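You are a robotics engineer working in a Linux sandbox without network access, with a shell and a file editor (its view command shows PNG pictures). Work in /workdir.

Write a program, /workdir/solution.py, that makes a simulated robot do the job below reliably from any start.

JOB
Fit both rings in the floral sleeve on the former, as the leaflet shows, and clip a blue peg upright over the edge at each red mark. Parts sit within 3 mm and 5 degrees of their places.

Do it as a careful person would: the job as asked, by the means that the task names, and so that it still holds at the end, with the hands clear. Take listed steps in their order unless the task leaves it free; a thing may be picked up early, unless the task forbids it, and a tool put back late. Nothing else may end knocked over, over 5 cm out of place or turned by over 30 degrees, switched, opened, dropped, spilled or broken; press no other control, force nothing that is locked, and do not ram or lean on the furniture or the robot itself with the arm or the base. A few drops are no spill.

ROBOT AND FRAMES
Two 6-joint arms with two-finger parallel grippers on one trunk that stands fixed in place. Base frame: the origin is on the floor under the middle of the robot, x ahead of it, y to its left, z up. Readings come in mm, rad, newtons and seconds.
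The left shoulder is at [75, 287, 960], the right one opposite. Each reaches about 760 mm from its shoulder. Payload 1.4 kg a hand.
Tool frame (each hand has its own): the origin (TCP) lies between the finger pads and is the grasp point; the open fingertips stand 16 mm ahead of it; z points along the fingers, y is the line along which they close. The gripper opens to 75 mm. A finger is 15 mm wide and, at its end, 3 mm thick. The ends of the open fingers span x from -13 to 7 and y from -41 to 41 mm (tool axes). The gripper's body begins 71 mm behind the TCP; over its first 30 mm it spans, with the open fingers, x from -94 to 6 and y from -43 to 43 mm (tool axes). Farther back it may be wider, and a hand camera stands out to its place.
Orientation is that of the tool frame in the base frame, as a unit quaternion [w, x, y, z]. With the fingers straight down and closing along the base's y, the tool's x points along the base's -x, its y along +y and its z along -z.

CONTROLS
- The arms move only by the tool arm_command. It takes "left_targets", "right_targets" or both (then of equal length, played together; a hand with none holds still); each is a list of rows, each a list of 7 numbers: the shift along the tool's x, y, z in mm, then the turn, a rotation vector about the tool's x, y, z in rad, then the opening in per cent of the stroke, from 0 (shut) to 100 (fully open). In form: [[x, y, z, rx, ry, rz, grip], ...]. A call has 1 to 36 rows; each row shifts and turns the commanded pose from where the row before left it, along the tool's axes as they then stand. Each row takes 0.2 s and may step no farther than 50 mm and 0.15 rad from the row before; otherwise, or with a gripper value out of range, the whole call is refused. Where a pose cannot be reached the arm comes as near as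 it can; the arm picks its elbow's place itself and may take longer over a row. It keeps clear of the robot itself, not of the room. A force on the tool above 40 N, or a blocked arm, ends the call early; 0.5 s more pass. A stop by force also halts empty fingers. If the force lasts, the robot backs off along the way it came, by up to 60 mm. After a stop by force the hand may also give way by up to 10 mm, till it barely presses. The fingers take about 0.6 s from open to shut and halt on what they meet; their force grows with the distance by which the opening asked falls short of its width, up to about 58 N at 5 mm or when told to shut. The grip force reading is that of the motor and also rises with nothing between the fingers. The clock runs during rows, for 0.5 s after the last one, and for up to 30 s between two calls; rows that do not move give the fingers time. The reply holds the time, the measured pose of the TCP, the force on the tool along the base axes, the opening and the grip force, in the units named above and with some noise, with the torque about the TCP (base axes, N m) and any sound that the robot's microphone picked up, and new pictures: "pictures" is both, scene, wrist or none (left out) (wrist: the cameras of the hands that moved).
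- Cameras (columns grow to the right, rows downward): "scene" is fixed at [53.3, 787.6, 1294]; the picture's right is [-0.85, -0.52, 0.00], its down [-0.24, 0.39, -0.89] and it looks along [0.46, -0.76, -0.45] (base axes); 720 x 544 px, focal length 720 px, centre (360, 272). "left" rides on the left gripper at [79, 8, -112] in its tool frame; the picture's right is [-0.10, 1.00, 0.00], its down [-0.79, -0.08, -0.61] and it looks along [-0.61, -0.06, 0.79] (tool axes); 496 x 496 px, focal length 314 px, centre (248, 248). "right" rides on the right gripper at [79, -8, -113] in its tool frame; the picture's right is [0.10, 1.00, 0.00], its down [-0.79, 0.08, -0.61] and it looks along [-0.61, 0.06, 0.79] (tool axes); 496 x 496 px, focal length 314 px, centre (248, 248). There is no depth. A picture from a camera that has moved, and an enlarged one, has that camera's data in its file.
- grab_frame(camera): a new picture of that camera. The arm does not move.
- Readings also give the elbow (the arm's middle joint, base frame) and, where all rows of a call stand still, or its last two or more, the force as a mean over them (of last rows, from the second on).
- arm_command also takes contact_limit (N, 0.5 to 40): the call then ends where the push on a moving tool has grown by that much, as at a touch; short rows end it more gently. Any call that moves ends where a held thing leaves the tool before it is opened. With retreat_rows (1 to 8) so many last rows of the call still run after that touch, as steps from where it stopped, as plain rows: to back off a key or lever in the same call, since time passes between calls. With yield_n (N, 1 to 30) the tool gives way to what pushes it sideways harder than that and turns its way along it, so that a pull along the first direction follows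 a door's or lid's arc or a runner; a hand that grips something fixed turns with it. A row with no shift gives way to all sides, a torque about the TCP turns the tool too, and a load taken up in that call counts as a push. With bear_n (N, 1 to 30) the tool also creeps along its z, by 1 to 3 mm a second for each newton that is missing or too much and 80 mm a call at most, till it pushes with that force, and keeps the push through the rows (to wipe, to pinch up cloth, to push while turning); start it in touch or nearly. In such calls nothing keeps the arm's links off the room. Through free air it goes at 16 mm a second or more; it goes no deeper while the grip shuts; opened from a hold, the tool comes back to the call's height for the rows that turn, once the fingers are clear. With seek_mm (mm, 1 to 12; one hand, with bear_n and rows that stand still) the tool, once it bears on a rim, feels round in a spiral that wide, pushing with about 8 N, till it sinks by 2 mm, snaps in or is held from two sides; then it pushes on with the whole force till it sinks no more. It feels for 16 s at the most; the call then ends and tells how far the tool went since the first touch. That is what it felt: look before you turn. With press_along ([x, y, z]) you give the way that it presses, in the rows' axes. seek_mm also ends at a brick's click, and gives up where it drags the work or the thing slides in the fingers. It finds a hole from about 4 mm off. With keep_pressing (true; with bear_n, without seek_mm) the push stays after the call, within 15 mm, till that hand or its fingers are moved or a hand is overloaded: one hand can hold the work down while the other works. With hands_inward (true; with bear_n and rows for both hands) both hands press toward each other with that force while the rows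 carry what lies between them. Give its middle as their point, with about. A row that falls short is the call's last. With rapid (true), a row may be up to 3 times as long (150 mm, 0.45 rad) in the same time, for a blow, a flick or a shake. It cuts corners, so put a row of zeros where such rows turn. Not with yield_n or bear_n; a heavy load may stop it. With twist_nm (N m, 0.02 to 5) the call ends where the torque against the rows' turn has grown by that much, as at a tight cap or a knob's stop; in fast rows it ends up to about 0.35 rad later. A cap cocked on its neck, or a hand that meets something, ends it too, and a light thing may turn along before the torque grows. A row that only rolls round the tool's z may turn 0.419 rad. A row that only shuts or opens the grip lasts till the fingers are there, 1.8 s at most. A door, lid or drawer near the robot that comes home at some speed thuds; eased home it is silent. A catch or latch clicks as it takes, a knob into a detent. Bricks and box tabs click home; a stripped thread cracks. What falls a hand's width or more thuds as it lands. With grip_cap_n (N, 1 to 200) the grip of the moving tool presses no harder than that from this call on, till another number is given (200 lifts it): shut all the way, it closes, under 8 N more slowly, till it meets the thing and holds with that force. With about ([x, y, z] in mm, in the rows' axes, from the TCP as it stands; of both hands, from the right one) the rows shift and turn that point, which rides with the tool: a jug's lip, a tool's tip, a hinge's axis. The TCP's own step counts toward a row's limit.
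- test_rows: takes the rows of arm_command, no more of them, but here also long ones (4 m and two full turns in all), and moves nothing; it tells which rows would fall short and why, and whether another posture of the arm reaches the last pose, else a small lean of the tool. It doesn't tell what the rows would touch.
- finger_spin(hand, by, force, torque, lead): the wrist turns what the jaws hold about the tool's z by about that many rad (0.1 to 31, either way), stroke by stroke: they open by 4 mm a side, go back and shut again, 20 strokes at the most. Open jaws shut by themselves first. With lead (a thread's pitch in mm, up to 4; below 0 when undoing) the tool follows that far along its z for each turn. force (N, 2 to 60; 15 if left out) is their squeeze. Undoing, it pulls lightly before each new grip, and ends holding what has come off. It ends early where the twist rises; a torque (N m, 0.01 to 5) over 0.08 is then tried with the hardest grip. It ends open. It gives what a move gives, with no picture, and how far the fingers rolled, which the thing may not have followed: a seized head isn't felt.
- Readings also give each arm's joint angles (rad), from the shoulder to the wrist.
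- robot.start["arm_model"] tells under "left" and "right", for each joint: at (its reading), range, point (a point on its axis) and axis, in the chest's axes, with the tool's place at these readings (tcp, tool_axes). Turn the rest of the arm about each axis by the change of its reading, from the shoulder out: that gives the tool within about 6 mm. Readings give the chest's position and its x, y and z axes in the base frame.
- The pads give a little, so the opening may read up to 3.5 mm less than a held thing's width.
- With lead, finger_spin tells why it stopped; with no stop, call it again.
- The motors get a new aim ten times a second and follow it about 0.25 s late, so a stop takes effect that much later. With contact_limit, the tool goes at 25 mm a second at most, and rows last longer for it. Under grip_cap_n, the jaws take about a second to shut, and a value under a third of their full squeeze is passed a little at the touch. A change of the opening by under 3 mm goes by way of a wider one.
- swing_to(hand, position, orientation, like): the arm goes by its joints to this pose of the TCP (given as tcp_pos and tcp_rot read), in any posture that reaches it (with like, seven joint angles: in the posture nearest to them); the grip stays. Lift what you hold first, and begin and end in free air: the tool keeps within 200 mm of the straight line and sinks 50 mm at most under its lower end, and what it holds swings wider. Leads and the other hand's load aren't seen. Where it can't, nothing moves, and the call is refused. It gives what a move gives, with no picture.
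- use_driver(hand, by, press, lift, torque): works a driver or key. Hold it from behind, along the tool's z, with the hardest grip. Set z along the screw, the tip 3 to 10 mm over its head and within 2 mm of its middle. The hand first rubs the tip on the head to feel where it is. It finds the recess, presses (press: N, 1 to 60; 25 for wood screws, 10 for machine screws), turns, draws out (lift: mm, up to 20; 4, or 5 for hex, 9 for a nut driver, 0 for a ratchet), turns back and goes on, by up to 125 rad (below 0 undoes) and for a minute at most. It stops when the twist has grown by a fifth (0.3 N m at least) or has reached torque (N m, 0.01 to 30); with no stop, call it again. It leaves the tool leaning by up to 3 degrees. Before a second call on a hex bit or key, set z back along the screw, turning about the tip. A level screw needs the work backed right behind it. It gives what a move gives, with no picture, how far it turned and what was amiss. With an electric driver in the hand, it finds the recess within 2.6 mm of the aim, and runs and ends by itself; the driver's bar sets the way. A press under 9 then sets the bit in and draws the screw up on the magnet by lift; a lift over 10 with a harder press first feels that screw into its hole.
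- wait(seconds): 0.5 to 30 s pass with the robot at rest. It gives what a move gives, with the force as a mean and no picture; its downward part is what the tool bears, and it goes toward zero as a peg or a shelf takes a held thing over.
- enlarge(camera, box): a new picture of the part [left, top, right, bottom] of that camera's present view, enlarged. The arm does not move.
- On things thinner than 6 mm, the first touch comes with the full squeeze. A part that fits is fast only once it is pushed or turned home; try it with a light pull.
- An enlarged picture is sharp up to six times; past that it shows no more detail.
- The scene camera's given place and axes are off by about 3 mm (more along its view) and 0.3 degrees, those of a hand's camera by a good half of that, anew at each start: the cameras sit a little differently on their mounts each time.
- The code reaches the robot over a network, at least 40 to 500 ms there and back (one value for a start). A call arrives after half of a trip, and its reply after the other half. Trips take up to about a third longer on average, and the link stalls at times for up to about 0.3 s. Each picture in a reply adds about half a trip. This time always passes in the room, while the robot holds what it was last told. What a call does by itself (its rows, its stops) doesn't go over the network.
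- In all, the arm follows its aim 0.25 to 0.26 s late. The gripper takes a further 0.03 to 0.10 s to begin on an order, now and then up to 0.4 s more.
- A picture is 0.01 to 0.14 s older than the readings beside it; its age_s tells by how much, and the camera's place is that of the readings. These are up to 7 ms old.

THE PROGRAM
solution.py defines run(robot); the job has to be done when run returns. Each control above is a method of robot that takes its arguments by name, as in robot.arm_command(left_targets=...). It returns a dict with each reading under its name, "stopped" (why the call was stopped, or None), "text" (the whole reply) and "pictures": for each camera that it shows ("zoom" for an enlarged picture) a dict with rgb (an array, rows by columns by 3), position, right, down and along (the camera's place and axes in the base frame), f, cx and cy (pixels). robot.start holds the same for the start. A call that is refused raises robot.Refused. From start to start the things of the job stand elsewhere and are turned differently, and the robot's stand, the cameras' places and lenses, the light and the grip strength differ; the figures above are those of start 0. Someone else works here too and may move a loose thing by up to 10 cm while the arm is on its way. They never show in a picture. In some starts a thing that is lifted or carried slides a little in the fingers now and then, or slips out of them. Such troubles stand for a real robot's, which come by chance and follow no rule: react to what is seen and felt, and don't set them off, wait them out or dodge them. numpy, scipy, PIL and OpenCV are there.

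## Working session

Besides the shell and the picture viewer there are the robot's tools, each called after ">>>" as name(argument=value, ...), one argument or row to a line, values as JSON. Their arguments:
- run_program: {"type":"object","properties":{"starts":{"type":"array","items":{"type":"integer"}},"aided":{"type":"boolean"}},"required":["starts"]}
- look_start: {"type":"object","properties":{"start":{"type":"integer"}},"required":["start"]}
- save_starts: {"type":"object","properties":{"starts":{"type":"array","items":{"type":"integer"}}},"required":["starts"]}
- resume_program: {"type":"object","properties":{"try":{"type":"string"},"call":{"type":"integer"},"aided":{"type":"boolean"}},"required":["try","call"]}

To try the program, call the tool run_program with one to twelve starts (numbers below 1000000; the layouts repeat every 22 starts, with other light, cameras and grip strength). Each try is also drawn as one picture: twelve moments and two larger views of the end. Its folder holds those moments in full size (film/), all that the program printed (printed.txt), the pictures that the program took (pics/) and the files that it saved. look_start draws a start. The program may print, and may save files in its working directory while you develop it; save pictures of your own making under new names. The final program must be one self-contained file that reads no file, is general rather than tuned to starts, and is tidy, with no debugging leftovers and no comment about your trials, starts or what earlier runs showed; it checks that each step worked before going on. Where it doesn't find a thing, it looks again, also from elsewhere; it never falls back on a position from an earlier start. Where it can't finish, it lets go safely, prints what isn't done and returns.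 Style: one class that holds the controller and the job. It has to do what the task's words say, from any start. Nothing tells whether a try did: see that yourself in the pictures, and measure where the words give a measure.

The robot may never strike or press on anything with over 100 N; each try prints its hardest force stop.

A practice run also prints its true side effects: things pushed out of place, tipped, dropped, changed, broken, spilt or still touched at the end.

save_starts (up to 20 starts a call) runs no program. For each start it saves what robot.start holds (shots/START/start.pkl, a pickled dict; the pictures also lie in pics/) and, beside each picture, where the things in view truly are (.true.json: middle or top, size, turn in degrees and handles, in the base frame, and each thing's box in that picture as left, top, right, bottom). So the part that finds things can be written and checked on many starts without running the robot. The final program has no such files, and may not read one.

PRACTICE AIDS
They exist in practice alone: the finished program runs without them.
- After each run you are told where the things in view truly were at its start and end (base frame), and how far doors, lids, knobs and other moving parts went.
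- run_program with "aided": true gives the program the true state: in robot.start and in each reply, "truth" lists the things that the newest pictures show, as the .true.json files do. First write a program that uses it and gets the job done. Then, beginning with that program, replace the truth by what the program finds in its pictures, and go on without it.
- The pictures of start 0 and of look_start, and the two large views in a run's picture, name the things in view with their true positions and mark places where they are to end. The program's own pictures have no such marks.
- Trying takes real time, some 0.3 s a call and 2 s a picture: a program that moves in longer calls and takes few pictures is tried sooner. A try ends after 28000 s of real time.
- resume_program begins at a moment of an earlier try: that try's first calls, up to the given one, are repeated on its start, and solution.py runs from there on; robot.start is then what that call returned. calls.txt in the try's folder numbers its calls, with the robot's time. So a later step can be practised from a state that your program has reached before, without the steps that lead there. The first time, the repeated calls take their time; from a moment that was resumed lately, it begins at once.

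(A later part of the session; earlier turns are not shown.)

```bash
cd /workdir && ls && cat pegs.py
```

```text
arm.py
base.py
build.py
core.py
couple.py
cr3.py
creep.py
creep2.py
cy.py
cz.py
dbg.py
dev.py
dry.py
dry1.py
dry2.py
dry3.py
e5.py
e6.py
e7.py
e8.py
e9.py
ea.py
eb.py
ed.py
em.py
ex2.py
exp1.py
exp2.py
exp3.py
exp4.py
final.py
fing.py
fing2.py
fing3.py
fing4.py
fm.pkl
fm.py
fm2.py
fr.py
gauge.py
geo.py
gp.pkl
gp1.py
gp2.py
j.py
jm.py
job.py
jp.py
jt.py
kin.py
kit.py
ks.py
leaf.py
lib.py
log.txt
m0.png
m1.png
m1.py
m2.py
m3.py
m4.py
m5.py
m6.py
m7.py
m8.py
m9.py
ma.py
mb.py
mc.py
md.py
me.py
mf.py
mg.py
mh.py
mi.py
mj.py
mk.py
mm.py
mont.py
montf.py
old
old2
old3
old4
old5
old6
old7
old8
old9
pegm.py
pegs.py
pegz.py
pics
plot.py
pr.py
r9.py
reach.py
reach2.py
reach3.py
rel.py
replay.py
rl.py
runs
sa.py
sg1.py
sg2.py
sg3.py
sg4.py
sg5.py
sg6.py
sg7.py
sg8.py
shots
solution.py
solution_018.py
sr.py
stalk.py
start0
still.py
summ.py
sv.py
t1.py
t2.py
t3.py
t4.py
t5.py
t6.py
t7.py
ta.py
tl.py
toy
turnreach.py
vis.py

    # ------------------------------------------------------------ turning the former

    def stand_by(self, hand):
        """Puts a hand where it is out of the other's way and its camera sees the top of the former."""
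        aside, distance = (-25, 440) if hand == 'left' else (45, 500)
        goal = self.vantage(hand, Z * 110, aside * DEG, distance, 33 * DEG)
        if np.linalg.norm(goal[:3, 3] - self.tool(hand)[:3, 3]) > 40:
            self.travel(hand, goal)

    def post_tilt(self, hand, *angles):
        return self.best_tilt(hand, lambda tilt: [raised(post_pinch(a, tilt), 10) for a in angles], 42, 70)

    def turn_former(self, hand, post, goal):
        """Turns the former by one of its posts, till that post stands at the goal's bearing."""
        self.stand_by(other(hand))
        if self.turning:
            self.find_turn(other(hand))
        for _ in range(3):
            begin = yaw_of(self.world['former'].pose) + post * 120 * DEG
            angle = wrap(goal - begin)
            if abs(angle) < 5 * DEG:
                return
            tilt = self.post_tilt(hand, begin, goal).tilt
            self.debug('turn', hand, post, begin / DEG, goal / DEG, tilt / DEG)

            def grasp(turned=0.0):
                return self.world['former'].pose @ post_pinch(post * 120 * DEG + turned, tilt)

            self.arms[hand].grip = 100 * 33 / STROKE
            self.travel(hand, self.lifted(hand, grasp(), 28))
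            self.look(hand)
            axes = turn(Z * begin)
            if not self.settle(hand, self.hover(hand, grasp(), 23), spread([3, 2, 5], 1.3), CORNER, axes):
                raise Trouble('the fingers do not line up with the post')
            self.sink(hand, raised(grasp(), 0.5), CORNER)
            if not self.settle(hand, raised(grasp(), 0.5), spread([3, 2.5, 2], 2.2), CORNER, axes, tries=3):
                raise Trouble('the fingers do not get down beside the post')
            arc = np.linspace(0, angle + 2.5 * DEG * np.sign(angle), int(abs(angle) / (6.5 * DEG)) + 2)
            way_points = self.straight(hand, self.tool(hand), *[raised(grasp(turned), -3) for turned in arc[1:]])
            self.set_grip(hand, 0)
            self.check_grip(hand, 'post', POST_WIDTH - 2.5, POST_WIDTH + 2.5)
            self.turning = angle
            self.follow(hand, way_points, 42, pause=1, opening=33)
            self.rise(hand, 30)
            self.find_turn(other(hand))
        raise Trouble('the former does not turn')

    def find_turn(self, hand):
        """Measures how far the former has turned, and checks that all on it has come along."""
        parts = ('former', 'sleeve', 'spoked')
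        before = {name: self.world[name] for name in (*parts, *self.clipped.values())}

        def suppose(angle, unsure):
            motion = about(before['former'].pose[:3, 3], Z * angle)
            for name, item in before.items():
                more = doubt([1.2, 1.2, 0], [0, 0, unsure * (name != 'sleeve')])
                self.world[name] = moved(item, motion @ item.pose, item.doubt + more)

        view, best = self.snap(hand, Z * 100, 270), None
        for angle in np.linspace(self.turning, 0, int(abs(self.turning) / (12 * DEG)) + 2):
            suppose(angle, 3.5)
            trial = self.match(hand, view, self.camera(hand), {name: self.world[name] for name in ('board', *parts)})
            self.debug_look(hand, view, trial)
            if best is None or trial.score > best.score:
                best = trial
            if found(trial.things['former'], 0.8) and found(trial.things['spoked'], 0.8):
                break
        suppose(wrap(yaw_of(best.things['former'].pose) - yaw_of(before['former'].pose)), 1.5)
        self.turning = 0
        self.look(hand, view=view)
        self.debug('turned', 'former', self.world['former'].pose[:3, 3], yaw_of(self.world['former'].pose) / DEG, yaw_of(self.world['spoked'].pose) / DEG)
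        self.check_seats()

    def check_seats(self):
        """Stops the work where the spoked ring or the sleeve has left its seat."""
        for name in ('spoked', 'sleeve'):
            if not self.in_place(name, 9, 6) and self.world[name].seen > 100:
                raise Trouble(f'the {NAMES[name]} has left its seat')

    # ------------------------------------------------------------ pressing the sleeve home

    def sleeve_rise(self):
        return apply(self.world['sleeve'].pose, Z * SLEEVE_HEIGHT)[2] - RIM

    def find_rise(self, hand):
        """Measures how the sleeve and its pegs have moved: they can ride up on the spoked ring, and tip with it."""
        sleeve, view = self.world['sleeve'], self.snap(hand, Z * 105, 270)
        pegs = [peg_solids(PEG_CLIPPED, inv(sleeve.pose) @ self.world[peg].pose) for peg in self.clipped.values()]
        lever = carry(-SLEEVE_HEIGHT * Z)
        shade = thing(sum(pegs, sleeve.solids), sleeve.pose, lever @ doubt([0.7, 0.7, 5], [2.5, 2.5, 0]) @ lever.T)
        result = fit(view, self.camera(hand), [self.world['board'], self.world['former'], shade], [self.screen(other(hand))])
        self.debug_look(hand, view, result)
        step = offset(result.things[2].pose, sleeve.pose)
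        self.debug('shade moved', step[:3], step[3:] / DEG, result.things[2].share)
        if found(result.things[2], 0.5) and (abs(step[2]) > 1.5 or np.linalg.norm(step[3:]) > 1.5 * DEG):
            motion, ring = result.things[2].pose @ inv(sleeve.pose), self.world['spoked']
            for name in ('sleeve', *self.clipped.values()):
                item = self.world[name]
                self.world[name] = moved(item, motion @ item.pose, item.doubt + doubt([0.5, 0.5, 1], [0.7, 0.7, 0]))
            self.world['spoked'] = moved(ring, nudge(ring.pose, step * [0, 0, 0, 1, 1, 0]), doubt([0.7, 0.7, 1.5], [2, 2, 0.5]))
        self.look(hand, view=view)

    def press_place(self, hand):
        """The tool's pose for pressing on the sleeve's edge between two marks, on that hand's side."""
        sleeve, near = self.world['sleeve'].pose, (110 if hand == 'left' else 280) * DEG
        angle = near + wrap(yaw_of(self.world['spoked'].pose) - near, 40 * DEG)
        edge = apply(sleeve, SLEEVE * spoke(angle - yaw_of(sleeve)) + Z * SLEEVE_HEIGHT)
        askew = np.clip(wrap(bearing(-self.shoulder(hand)) - angle - np.pi), -30 * DEG, 30 * DEG)
        goals = [laid_on(edge, angle + np.pi + share * askew, 85 * DEG, 13) for share in np.arange(0.5, 1.8, 0.25)]
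        return max(goals, key=lambda goal: min(self.reach(hand, goal, goal @ DRAWN_BACK), 20))

    def reach_over_edge(self, hand):
        """Brings the shut fingers level between two pegs, just over the sleeve's edge; returns where they are to press."""
        self.arms[hand].grip = 100 * 1 / STROKE
        self.travel(hand, raised(self.press_place(hand), 14) @ DRAWN_BACK)
        self.look(hand)
        place = self.press_place(hand)
        self.debug('press place', hand, bearing(place[:3, 2]) / DEG, self.reach(hand, place), self.reach(hand, place @ DRAWN_BACK), self.clearance(hand, place, 1, 'sleeve', 'spoked'))
        self.settle(hand, raised(place, 14) @ DRAWN_BACK, spread([3, 3, 4], 3), CORNER)
        self.go(hand, raised(place, 14), pace=10)
        self.settle(hand, raised(place, 8), spread([3, 3, 4], 3), CORNER)
        return place

    def bear_down(self, places, *forces):
        """The hands press down at their places with these forces, a row for each. Returns how far each has sunk."""
        rows = {}
        for hand, place in places.items():
            q = self.solve(hand, place)[0]
            rows[hand] = self.rows_to(hand, q - np.outer(forces, forward(self.arms[hand].chain, q)[1][2] / STIFFNESS))
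        self.send(**rows)
        self.debug_bear(places, forces)
        return np.array([(apply(place, CORNER) - apply(self.tool(hand), CORNER))[2] for hand, place in places.items()])

    def press_sleeve(self):
        """Presses the sleeve down with both hands, on opposite sides of its top edge."""
        ramp, places = np.linspace(3, self.press_force, 6), {}
        try:
            for hand in HANDS:
                places[hand] = self.reach_over_edge(hand)
            if np.abs(self.bear_down(places, -0.5, 0, 1, 2, 3) - 3).max() > 9:
                raise Trouble('the fingers do not rest on the edge of the sleeve')
            self.bear_down(places, *ramp[1:], *[self.press_force] * 8, *ramp[-2::-1], 1, -1)
        except Trouble as trouble:
            print(f'press_sleeve: {trouble}')
            self.press_force *= 0.9
        for hand, place in places.items():
            self.go(hand, raised(place, 14), raised(place, 14) @ DRAWN_BACK, pace=14)
        for hand in HANDS:
            self.arms[hand].grip = 100 * 28 / STROKE
            self.stand_by(hand)

    def push_plan(self, peg):
        """The hand, heading and tilt with which the top of a clipped peg is best reached; None where it is out of reach."""
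        top, best, most = apply(self.world[peg].pose, PEG_TOP), None, 2.5
        for tilt, aside, hand in product((84, 77), sorted(range(-50, 51, 10), key=abs), HANDS):
            heading = bearing(top - self.shoulder(hand)) + aside * DEG
            goal = laid_on(top, heading, tilt * DEG, 9)
            merit = min(self.reach(hand, goal) / 3, 20)
            if merit > most:
                merit = min(merit, self.clearance(hand, goal, 1, peg))
            if merit > most:
                best, most = Rec(hand=hand, heading=heading, tilt=tilt * DEG), merit
        self.debug('push plan', best and (best.hand, best.heading / DEG, best.tilt / DEG), most)
        return best

    def push_peg(self, mark, plan):
        """Pushes a peg that has ridden up down again, with a finger's edge on its top."""
        hand, peg = plan.hand, self.clipped[mark]

        def place():
            return laid_on(apply(self.world[peg].pose, PEG_TOP), plan.heading, plan.tilt, 9)

        self.stand_by(other(hand))
        self.arms[hand].grip = 100 * 1 / STROKE
        self.travel(hand, raised(place(), 30))
        self.look(hand)
        self.go(hand, raised(place(), 10), pace=8)
        self.settle(hand, raised(place(), 7), spread([1.5, 1.5, 3], 3), CORNER)
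        self.debug_push(mark, {hand: place()})
        self.go(hand, raised(place(), 30), pace=14)

    def press_home(self, allowed):
        """Where the sleeve has ridden up by more than is allowed, presses it back onto its ledge."""
        for tries in range(5):
            self.debug('RISE', self.sleeve_rise(), lean_of(self.world['sleeve'].pose) / DEG)
            if self.sleeve_rise() < allowed + 0.3 * tries:
                return
            self.press_sleeve()
            for name in ('sleeve', *self.clipped.values()):
                self.world[name].doubt = self.world[name].doubt + doubt([0, 0, 1.5], 0)
            for hand in HANDS:
                self.find_rise(hand)

    # ------------------------------------------------------------ the pegs

    def peg_place(self, mark, lean=PEG_CLIPPED / 2):
        """The pose of a peg whose jaws close evenly on the ring and the sleeve at that mark.

        At the usual lean its outer half stands upright against the sleeve. Pegs creep upward while the shade
        is handled, so the place lies the lower the more pegs are still to come.
        """
        ring, sleeve = self.world['spoked'].pose, self.world['sleeve'].pose
        angle = yaw_of(ring) + MARKS[mark]
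        rim = apply(sleeve, SLEEVE * spoke(angle - yaw_of(sleeve)) + Z * SLEEVE_HEIGHT)
        wall = min((rim - ring[:3, 3]) @ spoke(angle), SLEEVE)
        pivot = ring[:3, 3] * [1, 1, 0] + ((wall + RING - WIRE) / 2 + PEG_RISE * lean) * spoke(angle)
        height = RIM + PEG_RISE + 0.4 * self.sleeve_rise() - PEG_CREEP * (len(MARKS) + 1 - len(self.clipped))
        return pose(pivot + Z * height, turn(Z * angle) @ turn(Y * lean))

    def peg_aim(self, mark):
        """Where a peg is let go: it leans out a little as it bites."""
        return raised(self.peg_place(mark, 4 * DEG), 0.2)

    def peg_tilt(self, hand, angle):
        """The tilt with which that hand best clips a peg on at that bearing."""
        place = pose(SLEEVE * spoke(angle) + Z * (RIM + PEG_RISE + 22), turn(Z * angle) @ turn(Y * PEG_ON_RAIL / 2))
        rack = [racked_peg(2) @ pose(yaw=10 * DEG)] if hand == 'left' else []
        return self.best_tilt(hand, lambda tilt: [p @ peg_pinch(-np.pi / 2, tilt) for p in [place] + rack], 36, 72)

    def straddle_peg(self, hand, peg, hold):
        """Looks at a standing peg, and brings the open fingers down beside its handles."""
        self.arms[hand].grip = 100 * 32 / STROKE
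        grasp = self.world[peg].pose @ hold
        hover = next((z for z in (22, 34, 46) if self.clearance(hand, raised(grasp, z), 32, peg) > 10), 58)
        self.travel(hand, self.lifted(hand, grasp, hover))
        for unsure in (doubt([0.3, 0.6, 1.2], 0.5), doubt([1, 6, 3], [5, 2, 2])):
            self.world[peg].doubt = self.world[peg].doubt + unsure
            self.look(hand)
            if found(self.world[peg], 0.45, 15):
                break
        else:
            raise Trouble('a peg is not in its place')
        rest = self.world[peg].pose
        self.go(hand, raised(rest @ hold, 14), raised(rest @ hold, 1), pace=12)
        self.settle(hand, rest @ hold, spread([2, 1.5, 1.3], 1.5), CORNER, rest[:3, :3])

    def lift_peg(self, hand, peg, hold, height):
        """Pinches a standing peg's handles, which opens its jaws, and lifts it by that height."""
        self.straddle_peg(hand, peg, hold)
        tool = self.tool(hand)
        self.rise(hand, height, shut=True)
        self.check_grip(hand, peg, 3, 10)
        held = inv(tool) @ self.world[peg].pose
        held = about(CORNER, np.cross(held[:3, 0], Y * np.sign(held[1, 0]))) @ held
        held[1, 3] = 0
        self.hold(hand, peg, thing(peg_solids(PEG_OPEN), held), doubt(0.25, 0.2), doubt([3.5, 0.3, 3.5], [1, 6, 1]), tool)

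    def release_peg(self, hand):
        """Lets the held peg's jaws close on the edge, and lifts the fingers clear."""
        peg = self.arms[hand].held
        self.let_go(hand, 28)
        self.world[peg] = thing(peg_solids(PEG_CLIPPED), self.world[peg].pose,
                                doubt([1.2, 1.2, 1.8], 2.5), doubt([0.2, 0.2, 0.3], 0.25))
        self.rise(hand, 24)

    def rail_hold(self, hand, peg, place, tilt):
        """A pinch at that tilt on the peg, were it standing at that place on the rail, or None."""
        for askew, spare, room in ((5, 20, 8), (10, 8, 1)):
            hold = peg_pinch((askew - 90) * DEG, tilt)
            if self.reach(hand, place @ hold, raised(place @ hold, 26)) > spare and self.clearance(hand, place @ hold, 32, peg) > room:
                return hold

    def slide_peg(self, hand, peg, tilt):
        """Slides a peg along the rail to where the fingers can take it at that tilt."""
        start = self.world[peg].pose
        places = (pose([PEG_SLOTS[0][0], y, PEG_SLOTS[0][2]], racked_peg(0)[:3, :3])
                  for y in np.arange(RAIL_END, start[1, 3], 15.0)[::-1])
        places = [place for place in places if self.rail_hold(hand, peg, place, tilt) is not None][:3]
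        if not places:
            raise Trouble('a peg cannot be taken from the rail')
        holds = [peg_pinch(heading * DEG, lean * DEG) for heading in (-85, 85) for lean in (40, 30, 20, 10)]
        hold = max(holds, key=lambda h: min(30, self.reach(hand, raised(start @ h, 22), places[-1] @ h)))
        self.debug('slide', peg, start[1, 3], places[-1][1, 3], bearing(hold[:3, 2]) / DEG, np.arccos(-hold[2, 2]) / DEG)
        self.straddle_peg(hand, peg, hold)
        held = inv(self.tool(hand)) @ self.world[peg].pose
        self.go(hand, raised(self.tool(hand), 2), raised(places[-1] @ inv(held), 1), pace=25, shut=True, pause=2, opening=28)
        place = pose([places[-1][0, 3], *(self.tool(hand) @ held)[1:3, 3]], places[-1][:3, :3])
        self.debug('slid to', place[:3, 3] - places[-1][:3, 3])
        self.world[peg] = moved(self.world[peg], place, doubt([0.3, 2.5, 2], [3, 0.5, 0.5]))
        self.rise(hand, 24)

    def fetch_peg(self, hand, tilt):
        """Takes a peg off the rail: the left hand from the left end of the row, the right from the right end."""
        if not self.racked:
            raise Trouble('no peg is left on the rail')
        peg = (max if hand == 'left' else min)(self.racked, key=lambda name: self.world[name].pose[1, 3])
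        if self.rail_hold(hand, peg, self.world[peg].pose, tilt) is None:
            self.slide_peg(hand, peg, tilt)
        hold = self.rail_hold(hand, peg, self.world[peg].pose, tilt)
        if hold is None:
            raise Trouble('a peg cannot be taken from the rail')
        self.debug('fetch', hand, peg, tilt / DEG, bearing(hold[:3, 2]) / DEG)
        self.lift_peg(hand, peg, hold, 26)
        self.racked.remove(peg)

    def peg_stage(self, hand, mark, height=0):
        """The tool's pose with the held peg where it is let go, or hovering so high over that."""
        goal = self.peg_aim(mark) @ inv(self.arms[hand].load.pose)
        return self.hover(hand, goal, height) if height else goal

    def bring_peg(self, hand, mark, height=22):
        """Carries the held peg to a mark, and watches and corrects it till its open jaws stand just over the edge."""
        arm = self.arms[hand]
        jaws, within = pose(-Z * 30), spread([1.2, 1.7, 4], [1.8, 1.8, 3])
        middle = self.peg_place(mark)[:3, 3] * [0.5, 0.5, 0.9]
        self.travel(hand, self.lifted(hand, self.peg_stage(hand, mark), 34))
        self.unsure_hold(hand, 1.5, 2.0)
        self.watch(hand, middle, 200)
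        self.go(hand, self.peg_stage(hand, mark, height), pace=8)
        for attempt in range(7):
            self.settle(hand, self.peg_stage(hand, mark, height), 0.8 * within, (arm.load.pose @ jaws)[:3, 3],
                        self.peg_aim(mark)[:3, :3], tries=4)
            self.watch(hand, middle, 200, own=attempt % 2 == 0)
            error = offset(inv(self.peg_stage(hand, mark, height) @ arm.load.pose) @ self.carried(hand).pose @ jaws, jaws)
            self.debug('peg error', height, error[:3], error[3:] / DEG)
            if (np.abs(error) < within * (1 + attempt / 8)).all():
                return
        raise Trouble('a peg does not line up')

    def seat_peg(self, hand, mark, lined_up):
        """Lowers the held peg's open jaws astride the edge; where they end amiss, lifts them a little and does it anew."""
        point, axes = apply(self.arms[hand].load.pose, -Z * 8), self.peg_aim(mark)[:3, :3]
        for attempt in range(5):
            if attempt:
                self.go(hand, self.peg_stage(hand, mark, 8), pace=8)
            if attempt or not lined_up:
                self.settle(hand, self.peg_stage(hand, mark, 8), spread([2.2, 1.5, 5], [1.8, 2.5, 3.5]), point, axes, tries=2)
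            error = self.sink(hand, self.peg_stage(hand, mark), point) @ axes
            if abs(error[0]) < 3 and np.hypot(*error[1:]) < 1.9 + 0.25 * attempt:
                return
        raise Trouble('a peg does not get down over the edge')

    def peg_sits(self, mark, shift=2.4, lean=4.0):
        """Whether the peg at that mark was last seen upright at its place."""
        peg = self.world[self.clipped[mark]]
        error = offset(inv(self.peg_place(mark)) @ peg.pose, np.eye(4))
        self.debug('peg placed', mark, error[:3], error[3:] / DEG, peg.seen, peg.share)
        return np.linalg.norm(error[:3]) < shift and np.linalg.norm(error[3:5]) < lean * DEG

    def clip_peg(self, hand, mark):
        """Clips a peg from the rail over the edge at a mark, and sets it right where it is not."""
        arm = self.arms[hand]
        tilt = self.peg_tilt(hand, yaw_of(self.peg_place(mark))).tilt
        self.stand_by(other(hand))
        for _ in range(3):
            new = mark not in self.clipped
            if new:
                if arm.held is None:
                    self.fetch_peg(hand, tilt)
                self.bring_peg(hand, mark)
            else:
                self.lift_peg(hand, self.clipped[mark], peg_pinch(-np.pi / 2, tilt), 8)
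                del self.clipped[mark]
            self.seat_peg(hand, mark, lined_up=new)
            peg = self.clipped[mark] = arm.held
            self.release_peg(hand)
            self.find_rise(other(hand))
            seen = found(self.world[peg], 0.55)
            self.look(hand)
            if not seen and not found(self.world[peg], 0.55):
                raise Trouble('a peg did not stay on the edge')
            self.press_home(3.0)
            self.check_seats()
            if self.peg_sits(mark):
                return

    def plan_pegs(self):
        """The bearings at which the right and the left hand stop turning each post, and the hand for the peg before it."""
        def post(hand, angle):
            return self.post_tilt(hand, angle).cost

        def peg(hand, angle):
            return self.peg_tilt(hand, angle).cost

        def strain(*costs):
            return max(costs) + 0.1 * sum(costs)

        last = min(np.array([120, 125]) * DEG, key=lambda a: 8 * (a > 121 * DEG) + strain(
            post('left', a), post('right', a + 120 * DEG), peg('right', a + 20 * DEG), min(peg(h, a - 20 * DEG) for h in HANDS)))
        half = min(np.arange(160, 201, 10) * DEG, key=lambda a: strain(post('left', a), post('right', a), peg('right', a - 60 * DEG)))
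        return half, last, min(HANDS, key=lambda hand: peg(hand, last - 20 * DEG))

    # ------------------------------------------------------------ the job

    def steps(self):
        """The leaflet's steps. The former is turned to bring each mark within reach, and ends as it stood."""
        for step in (self.survey, self.fit_plain_ring, self.fit_sleeve, self.fit_spoked_ring):
            yield step,
        half, last, hand = self.plan_pegs()
        self.debug('plan', half / DEG, last / DEG, hand)
        for post in (2, 0, 1):
            yield self.turn_former, 'right', post, half
            yield self.clip_peg, 'right', (3 * post - 2) % 9
            yield self.turn_former, 'left', post, last
            yield self.clip_peg, hand, (3 * post - 1) % 9
            yield self.clip_peg, 'right', 3 * post
        yield self.press_home, 0.9

    def recover(self):
        """After a step has failed: finds out what the hands still hold, and lifts them clear."""
        for hand, arm in self.arms.items():
            if arm.held is not None and self.width(hand) < 0.45 * arm.held_width:
                self.debug('LOST', hand, arm.held, self.carried(hand).pose[:3, 3])
                name = arm.held
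                self.let_go(hand, 20)
                self.racked.discard(name)
                if name not in NAMES:
                    del self.world[name]
            elif arm.held is None and arm.grip == 0:
                self.set_grip(hand, min(self.width(hand) + 14, STROKE))
            if arm.sightings and self.clearance(hand, self.tool(hand), self.width(hand)) < 25:
                self.rise(hand, 20)
                self.go(hand, self.lifted(hand, self.tool(hand), 35), pace=20)

    def attempt(self, step, *arguments):
        """Does a step; where it fails, recovers and does it anew."""
        for tries_left in (3, 2, 1, 0):
            try:
                return step(*arguments)
            except (Trouble, self.robot.Refused) as trouble:
                print(f'{step.__name__}: {trouble}')
                self.debug('TROUBLE', trouble)
                self.recover()
                if not tries_left:
                    raise

    def withdraw(self):
        """Puts back whatever a hand still holds, and takes the hands away from the work."""
        for hand, arm in self.arms.items():
            if arm.held is not None:
                self.travel(hand, self.lifted(hand, arm.origin, 40))
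                self.settle(hand, raised(arm.origin, 30), spread([1.5, 1.5, 4], 1.5), CORNER)
                self.descend(hand, arm.origin, spread(2, 2), np.eye(3))
                self.let_go(hand, arm.held_width + 14)
                self.rise(hand, 30)
            if arm.sightings:
                self.stand_by(hand)

    def undone(self):
        """What is not done, after a last look with both cameras."""
        if 'spoked' in self.fitted:
            for hand in HANDS:
                self.look(hand, Z * 105, 270)
            self.fitted -= {name for name in ('sleeve', 'spoked') if not self.in_place(name, 3, 5)}
        amiss = [f'the {NAMES[name]} is not in its place' for name in HOME if name not in self.fitted]
        amiss += [f'the peg at mark {mark + 1} sits amiss' for mark in self.clipped if not self.peg_sits(mark, 3, 5)]
        return amiss + [f'mark {mark + 1} has no peg' for mark in range(9) if mark not in self.clipped]

    def run(self):
        try:
            for step in self.steps():
                self.debug_step(step)
                self.attempt(*step)
        except (Trouble, self.robot.Refused):
            print('The job is given up.')
        try:
            self.attempt(self.withdraw)
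        except (Trouble, self.robot.Refused):
            print('The hands could not be withdrawn.')
        amiss = self.undone()
        print('Not done: ' + '; '.join(amiss) + '.' if amiss else 'Done.')
```

```bash
cd /workdir && ls toy && cat toy/toy.py && cat toy/rs.py && sort -rn toy/rs.txt | head -12; wc -l toy/rs.txt
```

```text
MUJOCO_LOG.TXT
a.txt
b.txt
gl.py
rs.py
rs.txt
sc.py
sd.py
toy.py
tr.py
tr2.py
import numpy as np, mujoco, sys, time
from scipy.spatial.transform import Rotation as R
D=np.pi/180
def quat(r): x,y,z,w=r.as_quat(); return f'{w} {x} {y} {z}'
def model(n,rng,mesh=True,seg=36,th=0.6,dt=0.002,solref=0.004,solimp='0.95 0.99 0.001',mu=0.8,imp=10,torque=0.06,ccd=True,noslip=0,cone='elliptic',arm=1e-6,damp=1e-3,condim=3,iters=100,err=(0,0,0),mpeg=0.003,msl=0.02,order=(4,5,6,7,8,0,1,2,3),lean=4,hub=.01,rr=.0717,pinch=21,rseg=24,ref=40,fl=0,mus=0.8,integ='implicitfast',ls=50):
    half=[(0.2,-35),(3.1,-39.6),(4.7,-39.6),(6,-37),(6,33),(4.2,33),(0.2,0)]
    def verts(s): return ' '.join(f'{s*x/1e3} {y/1e3} {z/1e3}' for x,z in half for y in(-4.5,4.5))
    def geoms(s):
        if mesh: return f'<geom type="mesh" mesh="h{s}" mass="{mpeg}"/>'
        return f'<geom type="box" size=".0029 .0045 .02" pos="{s*.0031} 0 -.02" mass="{mpeg*.7}"/><geom type="box" size=".0009 .0045 .0165" pos="{s*.0051} 0 .0165" mass="{mpeg*.3}"/>'
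    x=f'''<mujoco><compiler angle="radian"/><option timestep="{dt}" integrator="{integ}" ls_iterations="{ls}" cone="{cone}" impratio="{imp}" noslip_iterations="{noslip}" iterations="{iters}"><flag multiccd="{'enable' if ccd else 'disable'}"/></option>
<default><geom solref="{solref} 1" solimp="{solimp}" friction="{mu} 0.005 0.0001" condim="{condim}"/></default>
<asset><mesh name="h1" vertex="{verts(1)}"/><mesh name="h-1" vertex="{verts(-1)}"/></asset><worldbody>
<geom type="cylinder" size=".088 .011" pos="0 0 .011"/>'''
    for k in range(3):
        for s in(-1,1):
            r=R.from_euler('z',k*120*D); p=r.apply([42,s*4.243,128])/1e3
            x+=f'<geom type="box" size=".0047 .003 .003" pos="{p[0]} {p[1]} {p[2]}" quat="{quat(r*R.from_euler("x",45*D))}"/>'
    x+='<body name="sleeve" pos="0 0 .077"><freejoint/>'; y0=rng.uniform(0,1)
    for k in range(seg):
        a=y0+k*2*np.pi/seg; r=(75-th/2)/1e3
        x+=f'<geom type="box" size="{th/2e3} {.075*np.tan(np.pi/seg)} .055" pos="{r*np.cos(a)} {r*np.sin(a)} 0" euler="0 0 {a}" mass="{msl/seg}" friction="{mus} 0.005 0.0001"/>'
    x+=f'</body><body name="ring" pos="0 0 .1302"><freejoint/><geom type="cylinder" size=".02 .007" pos="0 0 .005" mass="{hub}"/>'
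    for k in range(rseg):
        a,b=k*360/rseg*D,(k+1)*360/rseg*D
        x+=f'<geom type="capsule" size=".0015" fromto="{rr*np.cos(a)} {rr*np.sin(a)} 0 {rr*np.cos(b)} {rr*np.sin(b)} 0" mass=".001"/>'
    for k in range(3): x+=f'<geom type="capsule" size=".0015" fromto="0 0 0 {.07*np.cos(k*120*D)} {.07*np.sin(k*120*D)} 0" mass=".003"/>'
    x+='</body>'
    for i,m in enumerate(order[:n]):
        new=i==n-1; a=(20+40*m)*D; r=R.from_euler('z',a)
        p=r.apply(np.array([74.3+(lean-4)*D*26,0,156])+err if new else [74.85,rng.normal(0,.7),156+rng.normal(0,1)])/1e3
        r=r*R.from_rotvec(rng.normal(0,1,3)*([1,.7,2] if new else [1,0,0])*D)
        x+=f'''<body name="p{m}" pos="{p[0]} {p[1]} {p[2]}" quat="{quat(r*R.from_euler('y',(lean-7.5)*D*new))}"><freejoint/>{geoms(1)}
<body><joint name="j{m}" axis="0 1 0" range="0 {15*D}" stiffness="{torque/((ref+10)*D)}" springref="{-ref*D}" frictionloss="{fl}" damping="{damp}" armature="{arm}" solreflimit="{solref} 1" solimplimit="{solimp}"/>{geoms(-1)}</body></body>'''
        if new:
            x+=f'<body pos="{p[0]} {p[1]} {p[2]}" quat="{quat(r*R.from_euler("y",lean*D))}">'
            for s in(1,-1): x+=f'<body pos="{s*.002} 0 {(pinch+10)/1e3}" gravcomp="1"><joint name="f{s}" type="slide" axis="{s} 0 0" damping="100" armature="1"/><geom type="box" size=".002 .008 .01" mass=".05" friction="1.2 .01 .001" condim="4" solref="0.008 1" solimp="0.95 0.99 0.001"/></body>'
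            x+='</body>'
    x+='</worldbody><actuator>'+''.join(f'<position joint="f{s}" kp="23000" forcerange="-58 58"/>' for s in(1,-1))+'</actuator></mujoco>'
    return mujoco.MjModel.from_xml_string(x)
def trial(n,seed,speed=125,trace=False,**o):
    rng=np.random.default_rng(seed); m=model(n,rng,err=rng.normal(0,.9,3),**o); d=mujoco.MjData(m)
    marks=[4,5,6,7,8,0,1,2,3][:n]
    for k in marks: d.joint(f'j{k}').qpos=(15 if k==marks[-1] else 10.5)*D
    for s in(1,-1): d.joint(f'f{s}').qpos=.0033
    z=lambda:(d.body('sleeve').xpos[2]-.077)*1e3
    mujoco.mj_step(m,d,int(.3/m.opt.timestep)); za=z(); mujoco.mj_step(m,d,int(.3/m.opt.timestep)); z0=z(); t0=d.time; top=0
    while d.time<t0+8/speed+.4:
        d.ctrl[:]=min((6+(d.time-t0)*speed),28)/2e3; mujoco.mj_step(m,d); top=min(top,d.contact.dist.min())
        if trace: print(round(d.time-t0,3),round(z(),2),d.ncon,round(d.contact.dist.min()*1e3,2),d.solver_niter[0])
        if d.time<t0: return 99,99,99,99
    return za,(z0-za)/.3,z()-z0,top*1e3
if __name__=='__main__':
    np.set_printoptions(precision=2,suppress=True,linewidth=200)
    for o in eval(sys.argv[1]):
        t=time.time(); r=np.array([trial(o.get('n',6),s,**{k:v for k,v in o.items() if k!='n'}) for s in range(int(sys.argv[2]))])
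        print(o,'start',np.median(r[:,0]).round(2),r[:,0].max().round(2),'creep',np.median(r[:,1]).round(3),'jump',np.sort(r[:,2])[-4:],'depth',r[:,3].min().round(2),f'{time.time()-t:.0f}s',flush=True)
from sd import *
def job(k):
    g=np.random.default_rng(k+1000); c=lambda *a:a[g.integers(len(a))]
    dt=c(.002,.002,.001)
    o=dict(dt=dt,solref=c(2*dt,.004,.005,.008),solimp=c('0.95 0.99 0.001','0.98 0.999 0.001','0.99 0.999 0.001','0.99 0.999 0.0002','0.998 0.9995 0.001'),arm=c(0,2e-7,1e-6,5e-6,2e-5,1e-4,1e-3),damp=c(1e-4,5e-4,2e-3,5e-3,2e-2),
      mu=c(.3,.4,.5,.8,1),mus=c(.6,.8,1.2),condim=c(3,4),cone=c('elliptic','elliptic','elliptic','pyramidal'),imp=c(3,10,10,30),noslip=c(0,0,0,3),mpeg=c(.002,.004,.008),msl=c(.01,.03),hub=c(.005,.02),mesh=c(False,False,True),
      th=c(.6,1),seg=c(24,36),rseg=c(18,24,36),torque=c(.08,.11),ref=c(20,40,80),iters=c(100,50,20),n=c(6,6,7),fl=c(0,0,.005))
    t=time.time(); r=[]
    for s in range(8):
        try: r.append(one((s,o)))
        except Exception: r.append((True,))
        if sum(x[0] for x in r)>=2 or time.time()-t>8: break
    ok=[x for x in r if not x[0]]
    rigid=[round(x[1],1) for x in ok if 1<x[1]<19 and abs(x[3]).max()<max(1,.3*x[1])]
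    wild=[x for x in ok if abs(x[3]).max()>max(1,.3*x[1]) or x[1]==20]
    return f"{len(rigid)} rigid {[float(x) for x in rigid]} wild {len(wild)} early {len(r)-len(ok)} n {len(ok)} creep {np.median([x[2] for x in ok]) if ok else 0:.2f} {o}"
if __name__=='__main__':
    with Pool(2) as p:
        for line in p.imap_unordered(job,range(int(sys.argv[1]),int(sys.argv[2]))): print(line,flush=True)
3 rigid [11.4, 15.4, 16.3] wild 0 early 2 n 3 creep 0.69 {'dt': 0.002, 'solref': 0.004, 'solimp': '0.99 0.999 0.001', 'arm': 5e-06, 'damp': 0.005, 'mu': 0.4, 'mus': 0.8, 'condim': 3, 'cone': 'elliptic', 'imp': 10, 'noslip': 0, 'mpeg': 0.004, 'msl': 0.03, 'hub': 0.005, 'mesh': True, 'th': 0.6, 'seg': 36, 'rseg': 18, 'torque': 0.08, 'ref': 40, 'iters': 100, 'n': 7, 'fl': 0}
2 rigid [1.3, 1.6] wild 0 early 1 n 7 creep 0.31 {'dt': 0.001, 'solref': 0.004, 'solimp': '0.998 0.9995 0.001', 'arm': 5e-06, 'damp': 0.002, 'mu': 0.5, 'mus': 1.2, 'condim': 3, 'cone': 'elliptic', 'imp': 30, 'noslip': 0, 'mpeg': 0.008, 'msl': 0.01, 'hub': 0.005, 'mesh': True, 'th': 1, 'seg': 24, 'rseg': 24, 'torque': 0.11, 'ref': 80, 'iters': 100, 'n': 6, 'fl': 0.005}
1 rigid [2.1] wild 1 early 0 n 8 creep 0.02 {'dt': 0.001, 'solref': 0.002, 'solimp': '0.99 0.999 0.0002', 'arm': 1e-06, 'damp': 0.002, 'mu': 0.3, 'mus': 0.6, 'condim': 4, 'cone': 'elliptic', 'imp': 30, 'noslip': 0, 'mpeg': 0.004, 'msl': 0.03, 'hub': 0.005, 'mesh': False, 'th': 1, 'seg': 36, 'rseg': 18, 'torque': 0.11, 'ref': 80, 'iters': 100, 'n': 6, 'fl': 0}
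1 rigid [2.1] wild 0 early 2 n 3 creep 1.25 {'dt': 0.002, 'solref': 0.004, 'solimp': '0.98 0.999 0.001', 'arm': 5e-06, 'damp': 0.002, 'mu': 0.4, 'mus': 0.6, 'condim': 4, 'cone': 'elliptic', 'imp': 30, 'noslip': 0, 'mpeg': 0.004, 'msl': 0.03, 'hub': 0.02, 'mesh': True, 'th': 1, 'seg': 24, 'rseg': 24, 'torque': 0.08, 'ref': 20, 'iters': 50, 'n': 7, 'fl': 0}
1 rigid [2.1] wild 0 early 2 n 3 creep 0.57 {'dt': 0.001, 'solref': 0.005, 'solimp': '0.95 0.99 0.001', 'arm': 2e-05, 'damp': 0.005, 'mu': 0.5, 'mus': 1.2, 'condim': 4, 'cone': 'elliptic', 'imp': 10, 'noslip': 0, 'mpeg': 0.002, 'msl': 0.01, 'hub': 0.005, 'mesh': True, 'th': 0.6, 'seg': 36, 'rseg': 24, 'torque': 0.08, 'ref': 20, 'iters': 100, 'n': 7, 'fl': 0.005}
1 rigid [2.1] wild 0 early 2 n 2 creep 0.15 {'dt': 0.002, 'solref': 0.004, 'solimp': '0.98 0.999 0.001', 'arm': 2e-07, 'damp': 0.0001, 'mu': 0.4, 'mus': 1.2, 'condim': 3, 'cone': 'elliptic', 'imp': 10, 'noslip': 0, 'mpeg': 0.004, 'msl': 0.03, 'hub': 0.005, 'mesh': True, 'th': 0.6, 'seg': 36, 'rseg': 18, 'torque': 0.11, 'ref': 80, 'iters': 50, 'n': 6, 'fl': 0}
1 rigid [11.6] wild 3 early 1 n 7 creep 1.01 {'dt': 0.001, 'solref': 0.005, 'solimp': '0.998 0.9995 0.001', 'arm': 0.001, 'damp': 0.002, 'mu': 0.4, 'mus': 1.2, 'condim': 4, 'cone': 'pyramidal', 'imp': 3, 'noslip': 0, 'mpeg': 0.002, 'msl': 0.03, 'hub': 0.02, 'mesh': True, 'th': 1, 'seg': 24, 'rseg': 24, 'torque': 0.11, 'ref': 20, 'iters': 100, 'n': 6, 'fl': 0}
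1 rigid [1.9] wild 7 early 0 n 8 creep 0.65 {'dt': 0.002, 'solref': 0.004, 'solimp': '0.998 0.9995 0.001', 'arm': 2e-05, 'damp': 0.0001, 'mu': 0.8, 'mus': 1.2, 'condim': 3, 'cone': 'elliptic', 'imp': 10, 'noslip': 3, 'mpeg': 0.002, 'msl': 0.03, 'hub': 0.005, 'mesh': True, 'th': 0.6, 'seg': 24, 'rseg': 36, 'torque': 0.08, 'ref': 20, 'iters': 50, 'n': 6, 'fl': 0}
1 rigid [1.7] wild 2 early 2 n 6 creep 0.21 {'dt': 0.002, 'solref': 0.004, 'solimp': '0.95 0.99 0.001', 'arm': 1e-06, 'damp': 0.0005, 'mu': 0.5, 'mus': 1.2, 'condim': 4, 'cone': 'elliptic', 'imp': 30, 'noslip': 0, 'mpeg': 0.004, 'msl': 0.01, 'hub': 0.005, 'mesh': True, 'th': 0.6, 'seg': 24, 'rseg': 24, 'torque': 0.08, 'ref': 80, 'iters': 100, 'n': 7, 'fl': 0}
1 rigid [1.5] wild 0 early 0 n 8 creep 0.63 {'dt': 0.002, 'solref': 0.005, 'solimp': '0.95 0.99 0.001', 'arm': 1e-06, 'damp': 0.002, 'mu': 0.4, 'mus': 1.2, 'condim': 4, 'cone': 'elliptic', 'imp': 10, 'noslip': 0, 'mpeg': 0.008, 'msl': 0.03, 'hub': 0.005, 'mesh': True, 'th': 1, 'seg': 36, 'rseg': 24, 'torque': 0.08, 'ref': 80, 'iters': 20, 'n': 6, 'fl': 0.005}
1 rigid [1.3] wild 0 early 0 n 8 creep 0.04 {'dt': 0.002, 'solref': 0.004, 'solimp': '0.998 0.9995 0.001', 'arm': 2e-05, 'damp': 0.0005, 'mu': 0.3, 'mus': 0.6, 'condim': 3, 'cone': 'elliptic', 'imp': 10, 'noslip': 0, 'mpeg': 0.004, 'msl': 0.01, 'hub': 0.02, 'mesh': False, 'th': 1, 'seg': 24, 'rseg': 36, 'torque': 0.11, 'ref': 40, 'iters': 100, 'n': 7, 'fl': 0}
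1 rigid [1.2] wild 0 early 2 n 3 creep -0.21 {'dt': 0.002, 'solref': 0.004, 'solimp': '0.99 0.999 0.0002', 'arm': 0.0001, 'damp': 0.0005, 'mu': 0.3, 'mus': 0.6, 'condim': 3, 'cone': 'pyramidal', 'imp': 10, 'noslip': 0, 'mpeg': 0.008, 'msl': 0.03, 'hub': 0.02, 'mesh': False, 'th': 0.6, 'seg': 36, 'rseg': 18, 'torque': 0.08, 'ref': 80, 'iters': 100, 'n': 6, 'fl': 0.005}
818 toy/rs.txt
```

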